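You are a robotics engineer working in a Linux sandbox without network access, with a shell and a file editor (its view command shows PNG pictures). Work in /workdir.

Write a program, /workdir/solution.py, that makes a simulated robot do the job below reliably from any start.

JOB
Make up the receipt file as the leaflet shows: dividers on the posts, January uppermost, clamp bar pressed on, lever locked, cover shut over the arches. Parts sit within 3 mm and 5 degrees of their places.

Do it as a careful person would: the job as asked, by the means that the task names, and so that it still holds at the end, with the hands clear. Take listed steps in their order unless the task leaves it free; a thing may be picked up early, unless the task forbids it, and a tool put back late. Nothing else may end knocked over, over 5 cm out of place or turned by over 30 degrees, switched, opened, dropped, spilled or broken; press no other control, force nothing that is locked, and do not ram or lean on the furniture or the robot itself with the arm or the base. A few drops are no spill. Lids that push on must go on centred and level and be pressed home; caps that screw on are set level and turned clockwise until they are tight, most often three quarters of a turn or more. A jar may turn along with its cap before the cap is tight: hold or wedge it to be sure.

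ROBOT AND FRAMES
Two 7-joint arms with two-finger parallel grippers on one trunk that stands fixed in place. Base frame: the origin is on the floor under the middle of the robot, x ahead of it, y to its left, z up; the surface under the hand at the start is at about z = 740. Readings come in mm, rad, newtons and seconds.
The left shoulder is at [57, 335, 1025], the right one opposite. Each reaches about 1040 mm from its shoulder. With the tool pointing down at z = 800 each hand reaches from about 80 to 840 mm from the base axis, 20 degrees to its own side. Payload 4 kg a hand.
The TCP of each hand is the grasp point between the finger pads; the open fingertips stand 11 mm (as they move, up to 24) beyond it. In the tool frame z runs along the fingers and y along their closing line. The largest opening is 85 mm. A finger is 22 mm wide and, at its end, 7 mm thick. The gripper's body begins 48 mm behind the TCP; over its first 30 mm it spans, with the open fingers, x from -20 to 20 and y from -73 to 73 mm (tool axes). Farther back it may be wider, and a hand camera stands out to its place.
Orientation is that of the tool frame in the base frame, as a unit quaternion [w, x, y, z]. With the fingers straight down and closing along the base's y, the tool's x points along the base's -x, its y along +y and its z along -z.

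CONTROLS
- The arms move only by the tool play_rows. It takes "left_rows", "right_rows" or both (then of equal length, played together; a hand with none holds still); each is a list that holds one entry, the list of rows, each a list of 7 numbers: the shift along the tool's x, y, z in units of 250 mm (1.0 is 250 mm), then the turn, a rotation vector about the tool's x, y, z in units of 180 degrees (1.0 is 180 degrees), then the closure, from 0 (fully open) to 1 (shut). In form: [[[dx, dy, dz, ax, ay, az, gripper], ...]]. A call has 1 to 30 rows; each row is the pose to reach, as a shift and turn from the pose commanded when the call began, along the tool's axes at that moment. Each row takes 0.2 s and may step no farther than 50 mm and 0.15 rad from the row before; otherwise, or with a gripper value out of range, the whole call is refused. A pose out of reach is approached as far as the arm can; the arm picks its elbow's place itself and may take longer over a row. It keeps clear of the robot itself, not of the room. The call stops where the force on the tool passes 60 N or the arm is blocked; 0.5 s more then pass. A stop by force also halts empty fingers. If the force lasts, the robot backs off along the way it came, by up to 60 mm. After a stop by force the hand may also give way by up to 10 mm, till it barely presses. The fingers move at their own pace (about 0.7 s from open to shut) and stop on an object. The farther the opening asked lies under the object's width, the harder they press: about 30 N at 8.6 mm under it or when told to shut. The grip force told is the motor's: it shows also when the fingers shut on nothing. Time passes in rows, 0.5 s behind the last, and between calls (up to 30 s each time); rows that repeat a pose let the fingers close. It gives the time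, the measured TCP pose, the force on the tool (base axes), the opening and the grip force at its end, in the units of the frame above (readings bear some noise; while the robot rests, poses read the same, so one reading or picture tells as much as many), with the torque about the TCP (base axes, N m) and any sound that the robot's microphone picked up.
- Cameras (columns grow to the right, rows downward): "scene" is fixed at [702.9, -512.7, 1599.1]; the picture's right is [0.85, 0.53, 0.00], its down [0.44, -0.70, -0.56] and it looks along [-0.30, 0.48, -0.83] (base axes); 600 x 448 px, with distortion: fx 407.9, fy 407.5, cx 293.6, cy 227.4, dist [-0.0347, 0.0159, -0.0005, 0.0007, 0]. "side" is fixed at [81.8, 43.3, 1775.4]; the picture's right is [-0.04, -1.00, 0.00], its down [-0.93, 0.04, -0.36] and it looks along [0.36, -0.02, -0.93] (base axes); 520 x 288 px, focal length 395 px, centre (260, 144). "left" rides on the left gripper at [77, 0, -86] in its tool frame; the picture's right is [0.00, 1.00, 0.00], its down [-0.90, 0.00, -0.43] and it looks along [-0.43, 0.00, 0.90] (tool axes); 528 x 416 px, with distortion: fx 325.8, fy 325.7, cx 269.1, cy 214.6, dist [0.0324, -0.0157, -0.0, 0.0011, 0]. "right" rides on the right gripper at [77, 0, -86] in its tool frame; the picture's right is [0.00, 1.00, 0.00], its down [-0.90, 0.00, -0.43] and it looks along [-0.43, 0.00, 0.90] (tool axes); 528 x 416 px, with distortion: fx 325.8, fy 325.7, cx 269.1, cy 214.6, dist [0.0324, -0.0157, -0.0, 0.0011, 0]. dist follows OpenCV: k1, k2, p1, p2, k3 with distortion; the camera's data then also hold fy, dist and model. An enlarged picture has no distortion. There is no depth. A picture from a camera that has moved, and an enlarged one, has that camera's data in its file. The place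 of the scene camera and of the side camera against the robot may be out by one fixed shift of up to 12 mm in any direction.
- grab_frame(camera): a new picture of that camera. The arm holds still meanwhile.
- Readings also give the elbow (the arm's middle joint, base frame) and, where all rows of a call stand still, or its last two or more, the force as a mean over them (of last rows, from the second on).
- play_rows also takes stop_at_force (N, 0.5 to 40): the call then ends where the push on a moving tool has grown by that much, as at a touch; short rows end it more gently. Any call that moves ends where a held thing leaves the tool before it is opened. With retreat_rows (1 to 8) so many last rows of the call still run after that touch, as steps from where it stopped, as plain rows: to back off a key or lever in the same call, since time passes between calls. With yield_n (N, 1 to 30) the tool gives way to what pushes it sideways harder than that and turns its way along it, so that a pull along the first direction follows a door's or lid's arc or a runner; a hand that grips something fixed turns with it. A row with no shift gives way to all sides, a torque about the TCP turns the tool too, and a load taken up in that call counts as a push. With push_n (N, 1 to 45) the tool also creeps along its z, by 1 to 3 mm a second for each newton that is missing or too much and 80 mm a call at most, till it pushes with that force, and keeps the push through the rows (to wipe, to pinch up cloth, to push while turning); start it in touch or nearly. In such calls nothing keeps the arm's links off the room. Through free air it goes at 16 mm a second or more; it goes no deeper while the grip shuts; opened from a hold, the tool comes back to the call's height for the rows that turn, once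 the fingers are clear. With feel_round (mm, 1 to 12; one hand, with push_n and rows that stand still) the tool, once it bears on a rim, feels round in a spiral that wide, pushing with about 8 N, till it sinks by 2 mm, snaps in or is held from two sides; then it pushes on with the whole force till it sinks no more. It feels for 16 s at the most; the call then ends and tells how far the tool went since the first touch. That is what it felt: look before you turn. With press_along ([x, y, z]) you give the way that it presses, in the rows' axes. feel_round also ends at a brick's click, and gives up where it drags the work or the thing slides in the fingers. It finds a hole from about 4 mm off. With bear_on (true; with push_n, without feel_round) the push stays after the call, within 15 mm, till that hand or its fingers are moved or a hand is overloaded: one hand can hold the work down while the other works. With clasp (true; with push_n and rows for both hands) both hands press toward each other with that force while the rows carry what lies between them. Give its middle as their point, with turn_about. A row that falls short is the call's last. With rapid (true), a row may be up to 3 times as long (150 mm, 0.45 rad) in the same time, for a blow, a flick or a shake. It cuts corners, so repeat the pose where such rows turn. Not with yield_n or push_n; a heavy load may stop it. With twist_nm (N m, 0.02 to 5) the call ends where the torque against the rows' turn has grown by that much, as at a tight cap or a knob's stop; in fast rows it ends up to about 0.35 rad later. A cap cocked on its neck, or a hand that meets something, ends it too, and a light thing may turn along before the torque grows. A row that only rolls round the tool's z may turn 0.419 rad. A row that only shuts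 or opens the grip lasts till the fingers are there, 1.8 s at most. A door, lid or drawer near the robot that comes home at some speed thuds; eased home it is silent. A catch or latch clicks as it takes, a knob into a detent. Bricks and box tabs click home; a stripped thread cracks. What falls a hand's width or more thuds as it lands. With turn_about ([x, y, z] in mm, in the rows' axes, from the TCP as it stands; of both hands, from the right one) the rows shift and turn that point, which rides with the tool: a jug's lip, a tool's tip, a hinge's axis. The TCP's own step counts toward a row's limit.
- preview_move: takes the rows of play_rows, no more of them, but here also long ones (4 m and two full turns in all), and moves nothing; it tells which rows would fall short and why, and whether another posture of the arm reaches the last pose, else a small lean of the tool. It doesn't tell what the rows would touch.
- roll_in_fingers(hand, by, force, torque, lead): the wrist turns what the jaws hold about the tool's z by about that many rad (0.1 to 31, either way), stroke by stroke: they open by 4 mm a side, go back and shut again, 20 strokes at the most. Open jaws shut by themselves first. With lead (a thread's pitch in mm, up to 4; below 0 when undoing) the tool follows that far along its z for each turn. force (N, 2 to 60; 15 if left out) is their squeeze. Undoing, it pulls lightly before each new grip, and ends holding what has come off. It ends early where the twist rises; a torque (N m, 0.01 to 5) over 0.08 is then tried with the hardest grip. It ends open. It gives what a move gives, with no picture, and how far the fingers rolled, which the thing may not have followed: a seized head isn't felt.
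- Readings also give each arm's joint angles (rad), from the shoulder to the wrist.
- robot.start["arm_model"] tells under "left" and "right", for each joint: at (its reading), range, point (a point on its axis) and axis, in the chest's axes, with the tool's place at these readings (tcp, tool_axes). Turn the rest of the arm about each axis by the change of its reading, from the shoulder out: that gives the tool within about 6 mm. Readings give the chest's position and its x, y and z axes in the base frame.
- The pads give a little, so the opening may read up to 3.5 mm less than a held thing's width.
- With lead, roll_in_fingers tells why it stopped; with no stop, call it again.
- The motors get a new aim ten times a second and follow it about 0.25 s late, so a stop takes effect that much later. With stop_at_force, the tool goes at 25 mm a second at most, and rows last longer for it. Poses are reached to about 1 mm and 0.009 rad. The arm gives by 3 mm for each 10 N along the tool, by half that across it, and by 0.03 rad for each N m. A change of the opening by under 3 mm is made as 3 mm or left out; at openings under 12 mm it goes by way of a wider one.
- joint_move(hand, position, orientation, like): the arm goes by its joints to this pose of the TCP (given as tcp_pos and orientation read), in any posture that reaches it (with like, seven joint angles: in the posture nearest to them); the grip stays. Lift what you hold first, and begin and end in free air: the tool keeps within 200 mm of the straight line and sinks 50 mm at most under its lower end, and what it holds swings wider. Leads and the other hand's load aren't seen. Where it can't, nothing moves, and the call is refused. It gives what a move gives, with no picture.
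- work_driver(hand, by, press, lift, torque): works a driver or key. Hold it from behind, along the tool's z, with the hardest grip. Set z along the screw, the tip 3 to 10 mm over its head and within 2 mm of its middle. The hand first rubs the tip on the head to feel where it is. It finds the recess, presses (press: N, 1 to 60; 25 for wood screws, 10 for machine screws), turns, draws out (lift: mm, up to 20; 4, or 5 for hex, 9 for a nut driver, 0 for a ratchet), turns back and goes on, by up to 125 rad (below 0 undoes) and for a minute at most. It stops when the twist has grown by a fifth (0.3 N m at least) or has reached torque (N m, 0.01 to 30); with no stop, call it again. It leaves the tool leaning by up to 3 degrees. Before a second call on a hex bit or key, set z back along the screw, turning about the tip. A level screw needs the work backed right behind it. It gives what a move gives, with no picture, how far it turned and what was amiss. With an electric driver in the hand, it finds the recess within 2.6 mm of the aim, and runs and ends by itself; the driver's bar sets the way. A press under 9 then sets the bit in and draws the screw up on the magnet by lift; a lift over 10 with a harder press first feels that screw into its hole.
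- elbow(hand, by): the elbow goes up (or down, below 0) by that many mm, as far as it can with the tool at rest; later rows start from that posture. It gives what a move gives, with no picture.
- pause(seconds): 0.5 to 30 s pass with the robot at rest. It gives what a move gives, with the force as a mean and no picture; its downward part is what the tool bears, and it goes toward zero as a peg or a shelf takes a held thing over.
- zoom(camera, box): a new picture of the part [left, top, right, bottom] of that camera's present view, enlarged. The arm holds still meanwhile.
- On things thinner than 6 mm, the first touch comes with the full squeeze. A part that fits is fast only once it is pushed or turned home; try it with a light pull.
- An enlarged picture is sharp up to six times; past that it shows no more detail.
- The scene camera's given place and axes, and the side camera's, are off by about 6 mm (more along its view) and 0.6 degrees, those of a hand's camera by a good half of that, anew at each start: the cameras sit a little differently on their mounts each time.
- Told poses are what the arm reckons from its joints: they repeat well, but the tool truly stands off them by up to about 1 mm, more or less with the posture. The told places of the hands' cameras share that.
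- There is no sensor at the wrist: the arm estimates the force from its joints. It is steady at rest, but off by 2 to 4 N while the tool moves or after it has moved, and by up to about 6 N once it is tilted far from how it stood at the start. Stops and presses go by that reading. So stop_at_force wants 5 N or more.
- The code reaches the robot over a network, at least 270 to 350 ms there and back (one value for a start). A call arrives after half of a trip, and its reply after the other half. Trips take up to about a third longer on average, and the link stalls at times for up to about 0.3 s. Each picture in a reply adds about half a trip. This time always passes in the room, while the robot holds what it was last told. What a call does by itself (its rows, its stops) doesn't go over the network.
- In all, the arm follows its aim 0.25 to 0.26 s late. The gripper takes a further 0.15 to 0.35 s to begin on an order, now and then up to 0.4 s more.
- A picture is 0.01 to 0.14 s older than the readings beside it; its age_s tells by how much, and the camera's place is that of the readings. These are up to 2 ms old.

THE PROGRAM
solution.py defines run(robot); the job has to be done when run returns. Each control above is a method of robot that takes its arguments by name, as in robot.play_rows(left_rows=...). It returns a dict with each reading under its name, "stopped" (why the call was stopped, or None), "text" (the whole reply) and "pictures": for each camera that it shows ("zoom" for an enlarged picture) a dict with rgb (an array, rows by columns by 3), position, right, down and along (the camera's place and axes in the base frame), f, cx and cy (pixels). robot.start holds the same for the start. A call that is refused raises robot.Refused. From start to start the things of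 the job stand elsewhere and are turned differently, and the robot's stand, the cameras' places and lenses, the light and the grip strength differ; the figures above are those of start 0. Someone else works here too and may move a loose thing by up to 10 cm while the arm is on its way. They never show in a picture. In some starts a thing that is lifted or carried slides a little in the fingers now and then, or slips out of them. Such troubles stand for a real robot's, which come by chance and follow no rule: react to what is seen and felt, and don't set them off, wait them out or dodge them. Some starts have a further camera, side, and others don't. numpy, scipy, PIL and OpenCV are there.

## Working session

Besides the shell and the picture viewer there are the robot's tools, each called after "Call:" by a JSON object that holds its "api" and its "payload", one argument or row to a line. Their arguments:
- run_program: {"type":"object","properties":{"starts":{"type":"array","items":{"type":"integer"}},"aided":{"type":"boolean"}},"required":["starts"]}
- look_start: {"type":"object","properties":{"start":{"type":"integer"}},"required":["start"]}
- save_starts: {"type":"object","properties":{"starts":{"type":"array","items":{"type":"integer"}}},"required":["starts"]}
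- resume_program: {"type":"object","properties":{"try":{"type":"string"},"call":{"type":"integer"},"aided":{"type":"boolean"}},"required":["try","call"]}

Start 0 reads:
clock: 0.0
left_tcp_pos: [533.5, 329.3, 996.3]
left_orientation: [0.0, 0.0, 1.0, 0.0]
left_force: [0.0, 0.0, 0.0]
left_moment: [0.0, 0.0, 0.0]
left_width: 85.2
left_grip_force: 0.0
left_joint angles: [-0.565, 0.618, -0.981, 1.443, 0.515, 1.353, 2.702]
left_elbow: [258.1, 464.9, 1371.1]
right_tcp_pos: [528.2, -128.7, 1031.6]
right_orientation: [0.0, 0.0, 1.0, 0.0]
right_force: [0.0, 0.0, 0.0]
right_moment: [0.0, 0.0, 0.0]
right_width: 85.2
right_grip_force: 0.0
right_joint angles: [0.068, 0.567, -0.613, 1.232, 0.318, 1.436, 2.494]
right_elbow: [282.9, -322.1, 1381.0]
chest position: [-0.1, -0.0, 1024.8]
chest axes: [[1.0, 0.0, 0.0], [0.0, 1.0, 0.0], [0.0, 0.0, 1.0]]
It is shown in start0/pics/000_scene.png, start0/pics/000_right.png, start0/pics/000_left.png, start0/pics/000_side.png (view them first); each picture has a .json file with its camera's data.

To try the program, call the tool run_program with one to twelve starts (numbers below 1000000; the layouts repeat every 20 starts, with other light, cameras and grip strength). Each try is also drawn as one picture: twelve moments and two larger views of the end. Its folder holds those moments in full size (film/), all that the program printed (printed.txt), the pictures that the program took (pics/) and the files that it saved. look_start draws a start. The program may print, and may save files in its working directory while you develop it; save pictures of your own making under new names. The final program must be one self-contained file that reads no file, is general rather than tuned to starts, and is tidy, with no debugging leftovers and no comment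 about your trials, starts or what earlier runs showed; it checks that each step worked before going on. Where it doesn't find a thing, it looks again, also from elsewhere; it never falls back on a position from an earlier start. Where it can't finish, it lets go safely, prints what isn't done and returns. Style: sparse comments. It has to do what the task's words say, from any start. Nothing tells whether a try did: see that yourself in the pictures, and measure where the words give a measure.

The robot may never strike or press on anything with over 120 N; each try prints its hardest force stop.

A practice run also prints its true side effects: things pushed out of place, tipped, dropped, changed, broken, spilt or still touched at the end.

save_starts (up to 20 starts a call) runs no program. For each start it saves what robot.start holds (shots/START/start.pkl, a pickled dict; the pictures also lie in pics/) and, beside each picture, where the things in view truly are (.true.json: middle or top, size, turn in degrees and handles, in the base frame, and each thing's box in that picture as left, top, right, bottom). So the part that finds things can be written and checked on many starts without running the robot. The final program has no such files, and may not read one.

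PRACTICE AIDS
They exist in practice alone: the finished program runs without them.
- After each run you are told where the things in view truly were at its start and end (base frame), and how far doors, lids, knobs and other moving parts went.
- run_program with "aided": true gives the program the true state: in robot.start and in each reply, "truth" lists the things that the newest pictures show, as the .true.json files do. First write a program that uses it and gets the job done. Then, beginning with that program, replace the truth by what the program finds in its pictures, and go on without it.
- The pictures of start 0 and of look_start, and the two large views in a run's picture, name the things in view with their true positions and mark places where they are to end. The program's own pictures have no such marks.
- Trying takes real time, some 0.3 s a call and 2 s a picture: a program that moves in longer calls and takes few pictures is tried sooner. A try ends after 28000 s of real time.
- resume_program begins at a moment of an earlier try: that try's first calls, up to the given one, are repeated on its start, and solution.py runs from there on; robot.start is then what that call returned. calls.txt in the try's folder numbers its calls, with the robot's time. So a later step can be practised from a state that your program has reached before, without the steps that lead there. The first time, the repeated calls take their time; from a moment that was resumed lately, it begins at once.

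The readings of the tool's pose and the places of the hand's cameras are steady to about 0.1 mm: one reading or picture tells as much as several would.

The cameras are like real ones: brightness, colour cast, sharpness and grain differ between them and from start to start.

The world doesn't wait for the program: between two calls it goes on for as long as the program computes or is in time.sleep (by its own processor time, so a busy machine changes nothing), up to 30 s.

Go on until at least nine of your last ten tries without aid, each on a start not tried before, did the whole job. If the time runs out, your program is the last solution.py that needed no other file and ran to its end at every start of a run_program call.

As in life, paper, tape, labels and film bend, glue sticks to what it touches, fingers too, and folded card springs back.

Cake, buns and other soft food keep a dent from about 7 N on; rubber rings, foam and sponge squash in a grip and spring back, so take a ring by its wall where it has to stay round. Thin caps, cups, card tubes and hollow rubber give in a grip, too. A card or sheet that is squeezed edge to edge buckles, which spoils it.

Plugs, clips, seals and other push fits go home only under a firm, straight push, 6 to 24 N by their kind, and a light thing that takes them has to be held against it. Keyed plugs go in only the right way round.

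```bash
cd /workdir; ls -laR . | head -50; cat start0/pics/*.json; nproc; free -g; python3 -V
```

```text
.:
total 16
drwxr-xr-x  4 agent agent 4096 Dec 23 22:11 .
drwxr-xr-x 22 root  root  4096 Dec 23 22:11 ..
drwxr-xr-x  2 agent agent 4096 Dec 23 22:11 pics
drwxr-xr-x  3 agent agent 4096 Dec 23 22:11 start0

./pics:
total 8
drwxr-xr-x 2 agent agent 4096 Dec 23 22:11 .
drwxr-xr-x 4 agent agent 4096 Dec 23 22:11 ..

./start0:
total 12
drwxr-xr-x 3 agent agent 4096 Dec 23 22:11 .
drwxr-xr-x 4 agent agent 4096 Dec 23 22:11 ..
drwxr-xr-x 2 agent agent 4096 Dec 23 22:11 pics

./start0/pics:
total 1216
drwxr-xr-x 2 agent agent   4096 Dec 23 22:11 .
drwxr-xr-x 3 agent agent   4096 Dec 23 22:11 ..
-rw-r--r-- 1 agent agent    267 Jan  1  1970 000_left.json
-rw-r--r-- 1 agent agent 278517 Jan  1  1970 000_left.png
-rw-r--r-- 1 agent agent    271 Jan  1  1970 000_right.json
-rw-r--r-- 1 agent agent 290202 Jan  1  1970 000_right.png
-rw-r--r-- 1 agent agent    274 Jan  1  1970 000_scene.json
-rw-r--r-- 1 agent agent 418806 Jan  1  1970 000_scene.png
-rw-r--r-- 1 agent agent    195 Jan  1  1970 000_side.json
-rw-r--r-- 1 agent agent 225389 Jan  1  1970 000_side.png
{"position": [456.9, 328.4, 1082.8], "right": [0.0, 1.0, -0.0003], "down": [0.9025, 0.0001, 0.4308], "along": [0.4308, -0.0002, -0.9025], "f": 325.8, "cx": 269.1, "cy": 214.6, "fy": 325.7, "dist": [0.0324, -0.0157, -0.0, 0.0011, 0], "model": "radial", "age_s": 0.034}{"position": [451.4, -128.7, 1117.6], "right": [0.0008, 1.0, -0.0008], "down": [0.9025, -0.0003, 0.4308], "along": [0.4308, -0.001, -0.9025], "f": 325.8, "cx": 269.1, "cy": 214.6, "fy": 325.7, "dist": [0.0324, -0.0157, -0.0, 0.0011, 0], "model": "radial", "age_s": 0.023}{"position": [702.9, -512.7, 1599.1], "right": [0.8489, 0.5285, 0.0], "down": [0.438, -0.7035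, -0.5597], "along": [-0.2958, 0.4752, -0.8287], "f": 407.9, "cx": 293.6, "cy": 227.4, "fy": 407.5, "dist": [-0.0347, 0.0159, -0.0005, 0.0007, 0], "model": "radial", "age_s": 0.021}{"position": [81.8, 43.3, 1775.4], "right": [-0.0431, -0.9991, 0.0], "down": [-0.9321, 0.0402, -0.3601], "along": [0.3598, -0.0155, -0.9329], "f": 395.3, "cx": 260.0, "cy": 144.0, "age_s": 0.019}2
               total        used        free      shared  buff/cache   available
Mem:               3           0           3           0           0           3
Swap:              0           0           0
Python 3.13.15
```

View /workdir/start0/pics/000_scene.png

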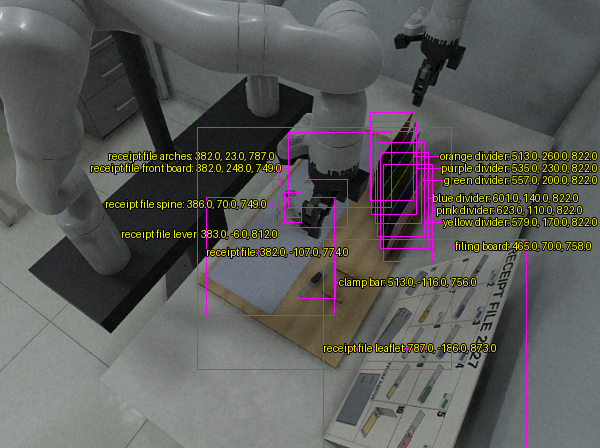

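View /workdir/start0/pics/000_right.png

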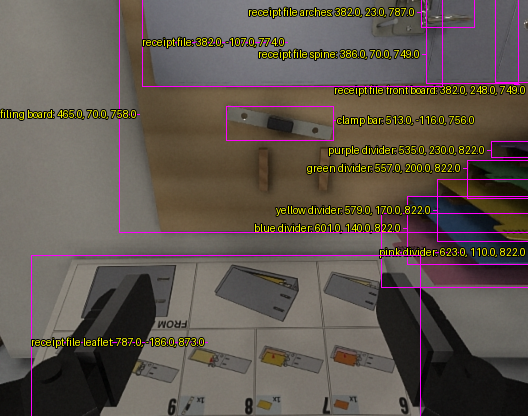

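View /workdir/start0/pics/000_left.png

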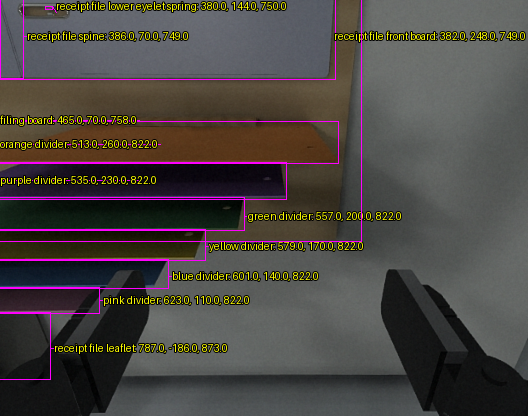

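View /workdir/start0/pics/000_side.png

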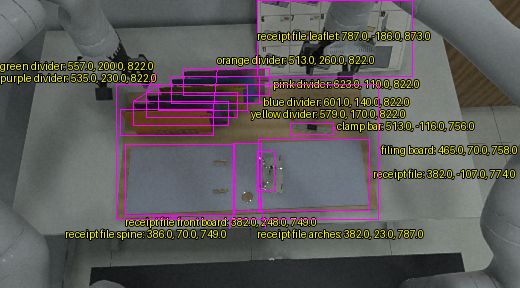

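Call:
{"api": "save_starts", "payload": {
  "starts": [0,1,2,3,4,5,6,7,8,9,10,11,12,13,14,15,16,17,18,19]
}}

```text
shots/0: start.pkl, pics/000_scene.true.json, pics/000_right.true.json, pics/000_left.true.json, pics/000_side.true.json
shots/1: start.pkl, pics/000_scene.true.json, pics/000_right.true.json, pics/000_left.true.json, pics/000_side.true.json
shots/2: start.pkl, pics/000_scene.true.json, pics/000_right.true.json, pics/000_left.true.json, pics/000_side.true.json
shots/3: start.pkl, pics/000_scene.true.json, pics/000_right.true.json, pics/000_left.true.json, pics/000_side.true.json
shots/4: start.pkl, pics/000_scene.true.json, pics/000_right.true.json, pics/000_left.true.json, pics/000_side.true.json
shots/5: start.pkl, pics/000_scene.true.json, pics/000_right.true.json, pics/000_left.true.json, pics/000_side.true.json
shots/6: start.pkl, pics/000_scene.true.json, pics/000_right.true.json, pics/000_left.true.json, pics/000_side.true.json
shots/7: start.pkl, pics/000_scene.true.json, pics/000_right.true.json, pics/000_left.true.json, pics/000_side.true.json
shots/8: start.pkl, pics/000_scene.true.json, pics/000_right.true.json, pics/000_left.true.json, pics/000_side.true.json
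shots/9: start.pkl, pics/000_scene.true.json, pics/000_right.true.json, pics/000_left.true.json, pics/000_side.true.json
shots/10: start.pkl, pics/000_scene.true.json, pics/000_right.true.json, pics/000_left.true.json, pics/000_side.true.json
shots/11: start.pkl, pics/000_scene.true.json, pics/000_right.true.json, pics/000_left.true.json, pics/000_side.true.json
shots/12: start.pkl, pics/000_scene.true.json, pics/000_right.true.json, pics/000_left.true.json, pics/000_side.true.json
shots/13: start.pkl, pics/000_scene.true.json, pics/000_right.true.json, pics/000_left.true.json, pics/000_side.true.json
shots/14: start.pkl, pics/000_scene.true.json, pics/000_right.true.json, pics/000_left.true.json, pics/000_side.true.json
shots/15: start.pkl, pics/000_scene.true.json, pics/000_right.true.json, pics/000_left.true.json, pics/000_side.true.json
shots/16: start.pkl, pics/000_scene.true.json, pics/000_right.true.json, pics/000_left.true.json, pics/000_side.true.json
shots/17: start.pkl, pics/000_scene.true.json, pics/000_right.true.json, pics/000_left.true.json, pics/000_side.true.json
shots/18: start.pkl, pics/000_scene.true.json, pics/000_right.true.json, pics/000_left.true.json, pics/000_side.true.json
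shots/19: start.pkl, pics/000_scene.true.json, pics/000_right.true.json, pics/000_left.true.json, pics/000_side.true.json
```

Call:
{"api": "look_start", "payload": {
  "start": 1
}}

```text
clock: 0.0
left_tcp_pos: [565.0, 307.5, 988.7]
left_orientation: [0.0, -0.001, 1.0, 0.0]
left_force: [0.0, 0.0, 0.0]
left_moment: [0.0, 0.0, 0.0]
left_width: 85.2
left_grip_force: 0.0
left_joint angles: [0.593, 0.648, 0.997, 1.386, -0.541, 1.395, -2.742]
left_elbow: [278.9, 192.0, 1356.9]
right_tcp_pos: [438.1, -139.0, 1064.8]
right_orientation: [0.0, -0.001, 1.0, 0.0]
right_force: [0.0, 0.0, 0.0]
right_moment: [0.0, 0.0, 0.0]
right_width: 85.2
right_grip_force: 0.1
right_joint angles: [0.021, 0.339, -0.63, 1.457, 0.199, 1.412, 2.487]
right_elbow: [196.0, -333.9, 1422.9]
chest position: [0.1, -0.0, 1024.8]
chest axes: [[1.0, 0.0004, 0.0], [-0.0004, 1.0, 0.0], [0.0, 0.0, 1.0]]
pictures: runs/002_start1/pics/000_scene.png, runs/002_start1/pics/000_right.png, runs/002_start1/pics/000_left.png, runs/002_start1/pics/000_side.png
```

```bash
cd /workdir; cat shots/0/pics/000_side.true.json; echo; python3 -c "
import pickle
d=pickle.load(open('shots/0/start.pkl','rb'))
for k,v in d.items():
    if k=='pictures':
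        for c,p in v.items(): print(c,{a:(b.shape if hasattr(b,'shape') else b) for a,b in p.items()})
    else: print(k,':',v)
"
```

```text
{"time_s": 0.0, "things": [{"name": "purple divider", "centre": [535.0, 230.0, 822.0], "size": [222.0, 148.0, 1.0], "yaw": -90.0, "tilt": 91, "foot_top_z": [748.0, 896.0], "box": [133, 101, 228, 125]}, {"name": "blue divider", "centre": [601.0, 140.0, 822.0], "size": [222.0, 148.0, 1.0], "yaw": -90.0, "tilt": 91, "foot_top_z": [748.0, 896.0], "box": [171, 76, 259, 103]}, {"name": "green divider", "centre": [557.0, 200.0, 822.0], "size": [222.0, 148.0, 1.0], "yaw": -90.0, "tilt": 91, "foot_top_z": [748.0, 896.0], "box": [146, 92, 237, 117]}, {"name": "pink divider", "centre": [623.0, 110.0, 822.0], "size": [222.0, 148.0, 1.0], "yaw": -90.0, "tilt": 91, "foot_top_z": [748.0, 896.0], "box": [183, 68, 269, 95]}, {"name": "orange divider", "centre": [513.0, 260.0, 822.0], "size": [222.0, 148.0, 1.0], "yaw": -90.0, "tilt": 91, "foot_top_z": [748.0, 896.0], "box": [120, 109, 213, 135]}, {"name": "yellow divider", "centre": [579.0, 170.0, 822.0], "size": [222.0, 148.0, 1.0], "yaw": -90.0, "tilt": 91, "foot_top_z": [748.0, 896.0], "box": [158, 84, 247, 110]}, {"name": "clamp bar", "centre": [513.0, -116.0, 756.0], "size": [15.0, 118.0, 16.0], "yaw": 168.0, "tilt": 0, "foot_top_z": [748.0, 764.0], "box": [290, 123, 333, 134]}, {"name": "receipt file lever", "centre": [383.0, -6.0, 812.0], "handles": [[365.0, -14.0, 857.0]], "moves": "turns", "axis": [0.0, 1.0, 0.0], "pivot": [401.0, -7.0, 766.0], "now": 68.0, "shut_open": [0.0, 68.0]}, {"name": "receipt file front board", "centre": [382.0, 248.0, 749.0], "handles": [[382.0, 383.0, 749.0]], "moves": "turns", "axis": [1.0, 0.0, 0.0], "pivot": [382.0, 105.0, 749.0], "now": -0.0, "shut_open": [101.0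, 0.0], "box": [125, 144, 234, 215]}, {"name": "receipt file", "centre": [382.0, -107.0, 774.0], "size": [281.0, 185.0, 53.0], "yaw": -90.0, "tilt": 0, "foot_top_z": [748.0, 801.0], "box": [258, 139, 369, 210]}, {"name": "receipt file arches", "centre": [382.0, 23.0, 787.0], "moves": "turns", "axis": [-1.0, 0.0, 0.0], "pivot": [382.0, 21.0, 754.0], "now": 24.0, "shut_open": [0.0, 25.0], "box": [257, 151, 274, 190]}, {"name": "receipt file leaflet", "centre": [787.0, -186.0, 873.0], "size": [420.0, 193.0, 265.0], "yaw": -89.0, "tilt": 0, "foot_top_z": [740.0, 1005.0], "box": [257, 0, 412, 76]}, {"name": "receipt file lower eyelet spring", "centre": [380.0, 144.0, 750.0], "moves": "slides", "axis": [-1.0, 0.0, 0.0], "now": -0.0, "shut_open": [0.0, 2.0]}, {"name": "filing board", "centre": [465.0, 70.0, 758.0], "size": [680.0, 370.0, 36.0], "yaw": -90.0, "tilt": 0, "foot_top_z": [740.0, 776.0], "box": [116, 84, 378, 219]}, {"name": "receipt file spine", "centre": [386.0, 70.0, 749.0], "handles": [[293.0, 70.0, 749.0]], "moves": "turns", "axis": [1.0, 0.0, 0.0], "pivot": [382.0, 34.0, 749.0], "now": 0.0, "shut_open": [90.0, 0.0], "box": [233, 143, 261, 211]}]}
stopped : None
text : clock: 0.0
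left_tcp_pos: [533.5, 329.3, 996.3]
left_orientation: [0.0, 0.0, 1.0, 0.0]
left_force: [0.0, 0.0, 0.0]
left_moment: [0.0, 0.0, 0.0]
left_width: 85.2
left_grip_force: 0.0
left_joint angles: [-0.565, 0.618, -0.981, 1.443, 0.515, 1.353, 2.702]
left_elbow: [258.1, 464.9, 1371.1]
right_tcp_pos: [528.2, -128.7, 1031.6]
right_orientation: [0.0, 0.0, 1.0, 0.0]
right_force: [0.0, 0.0, 0.0]
right_moment: [0.0, 0.0, 0.0]
right_width: 85.2
right_grip_force: 0.0
right_joint angles: [0.068, 0.567, -0.613, 1.232, 0.318, 1.436, 2.494]
right_elbow: [282.9, -322.1, 1381.0]
chest position: [-0.1, -0.0, 1024.8]
chest axes: [[1.0, 0.0, 0.0], [0.0, 1.0, 0.0], [0.0, 0.0, 1.0]]
clock : 0.0
left_tcp_pos : [533.5, 329.3, 996.3]
left_orientation : [0.0, 0.0, 1.0, 0.0]
left_force : [0.0, 0.0, 0.0]
left_moment : [0.0, 0.0, 0.0]
left_width : 85.2
left_grip_force : 0.0
left_joint angles : [-0.565, 0.618, -0.981, 1.443, 0.515, 1.353, 2.702]
left_elbow : [258.1, 464.9, 1371.1]
right_tcp_pos : [528.2, -128.7, 1031.6]
right_orientation : [0.0, 0.0, 1.0, 0.0]
right_force : [0.0, 0.0, 0.0]
right_moment : [0.0, 0.0, 0.0]
right_width : 85.2
right_grip_force : 0.0
right_joint angles : [0.068, 0.567, -0.613, 1.232, 0.318, 1.436, 2.494]
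right_elbow : [282.9, -322.1, 1381.0]
chest position : [-0.1, -0.0, 1024.8]
chest axes : [[1.0, 0.0, 0.0], [0.0, 1.0, 0.0], [0.0, 0.0, 1.0]]
scene {'position': (3,), 'right': (3,), 'down': (3,), 'along': (3,), 'f': 407.9, 'cx': 293.6, 'cy': 227.4, 'fy': 407.5, 'dist': (5,), 'model': 'radial', 'age_s': 0.021, 'rgb': (448, 600, 3)}
right {'position': (3,), 'right': (3,), 'down': (3,), 'along': (3,), 'f': 325.8, 'cx': 269.1, 'cy': 214.6, 'fy': 325.7, 'dist': (5,), 'model': 'radial', 'age_s': 0.023, 'rgb': (416, 528, 3)}
left {'position': (3,), 'right': (3,), 'down': (3,), 'along': (3,), 'f': 325.8, 'cx': 269.1, 'cy': 214.6, 'fy': 325.7, 'dist': (5,), 'model': 'radial', 'age_s': 0.034, 'rgb': (416, 528, 3)}
side {'position': (3,), 'right': (3,), 'down': (3,), 'along': (3,), 'f': 395.3, 'cx': 260.0, 'cy': 144.0, 'age_s': 0.019, 'rgb': (288, 520, 3)}
arm_model : {'left': {'at': [-0.56566, 0.61785, -0.98018, 1.44356, 0.5154, 1.35228, 2.70247], 'range': [[-3.05433, 3.05433], [-2.19911, 2.19911], [-3.05433, 3.05433], [0.03491, 2.53073], [-3.05433, 3.05433], [-2.04204, 2.04204], [-3.05433, 3.05433]], 'point': [[60.0, 330.0, -128.4], [57.1, 334.5, 0.0], [156.6, 405.2, 171.5], [257.7, 465.3, 346.0], [440.2, 373.5, 304.0], [533.7, 329.4, 281.0], [533.7, 329.2, 113.6]], 'axis': [[0.0, 0.0, -1.0], [-0.536, 0.8442, 0.0], [0.489, 0.3105, 0.8151], [0.2731, 0.833, -0.4811], [0.8838, -0.4148, -0.2166], [0.4249, 0.9053, 0.0001], [0.0002, 0.0001, -1.0]], 'slides': [False, False, False, False, False, False, False], 'tcp': [533.7, 329.3, -28.5], 'tool_axes': [[-1.0, -0.0002, -0.0002], [-0.0002, 1.0, 0.0001], [0.0002, 0.0001, -1.0]]}, 'right': {'at': [0.0672, 0.56793, -0.61331, 1.2322, 0.31835, 1.43553, 2.49373], 'range': [[-3.05433, 3.05433], [-2.19911, 2.19911], [-3.05433, 3.05433], [0.03491,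 2.53073], [-3.05433, 3.05433], [-2.04204, 2.04204], [-3.05433, 3.05433]], 'point': [[60.0, -330.0, -128.4], [60.4, -335.4, 0.0], [173.7, -334.1, 177.3], [283.2, -321.5, 356.7], [444.5, -192.0, 330.5], [528.2, -128.6, 316.2], [528.1, -128.6, 148.8]], 'axis': [[0.0, 0.0, 1.0], [-0.0671, 0.9977, 0.0], [-0.5367, -0.0361, -0.843], [-0.539, 0.7834, 0.3096], [-0.7906, -0.5973, 0.1349], [-0.6029, 0.7978, -0.0006], [-0.0003, 0.0006, 1.0]], 'slides': [False, False, False, False, False, False, False], 'tcp': [528.2, -128.7, 6.7], 'tool_axes': [[-1.0, 0.0008, -0.0003], [0.0008, 1.0, -0.0006], [0.0003, -0.0006, -1.0]]}}
```

```bash
cd /workdir; mkdir -p tmp; python3 -c "
from PIL import Image
import pickle
ims=[]
W=Image.new('RGB',(520*4,288*5))
for s in range(20):
    d=pickle.load(open(f'shots/{s}/start.pkl','rb'))
    print(s,list(d['pictures']))
    W.paste(Image.fromarray(d['pictures']['side']['rgb']),((s%4)*520,(s//4)*288))
W.save('tmp/sides.png')
W=Image.new('RGB',(600*4,448*5))
for s in range(20):
    d=pickle.load(open(f'shots/{s}/start.pkl','rb'))
    W.paste(Image.fromarray(d['pictures']['scene']['rgb']),((s%4)*600,(s//4)*448))
W.save('tmp/scenes.png')
"
```

```text
0 ['scene', 'right', 'left', 'side']
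1 ['scene', 'right', 'left', 'side']
2 ['scene', 'right', 'left', 'side']
3 ['scene', 'right', 'left', 'side']
4 ['scene', 'right', 'left', 'side']
5 ['scene', 'right', 'left', 'side']
6 ['scene', 'right', 'left', 'side']
7 ['scene', 'right', 'left', 'side']
8 ['scene', 'right', 'left', 'side']
9 ['scene', 'right', 'left', 'side']
10 ['scene', 'right', 'left', 'side']
11 ['scene', 'right', 'left', 'side']
12 ['scene', 'right', 'left', 'side']
13 ['scene', 'right', 'left', 'side']
14 ['scene', 'right', 'left', 'side']
15 ['scene', 'right', 'left', 'side']
16 ['scene', 'right', 'left', 'side']
17 ['scene', 'right', 'left', 'side']
18 ['scene', 'right', 'left', 'side']
19 ['scene', 'right', 'left', 'side']
```

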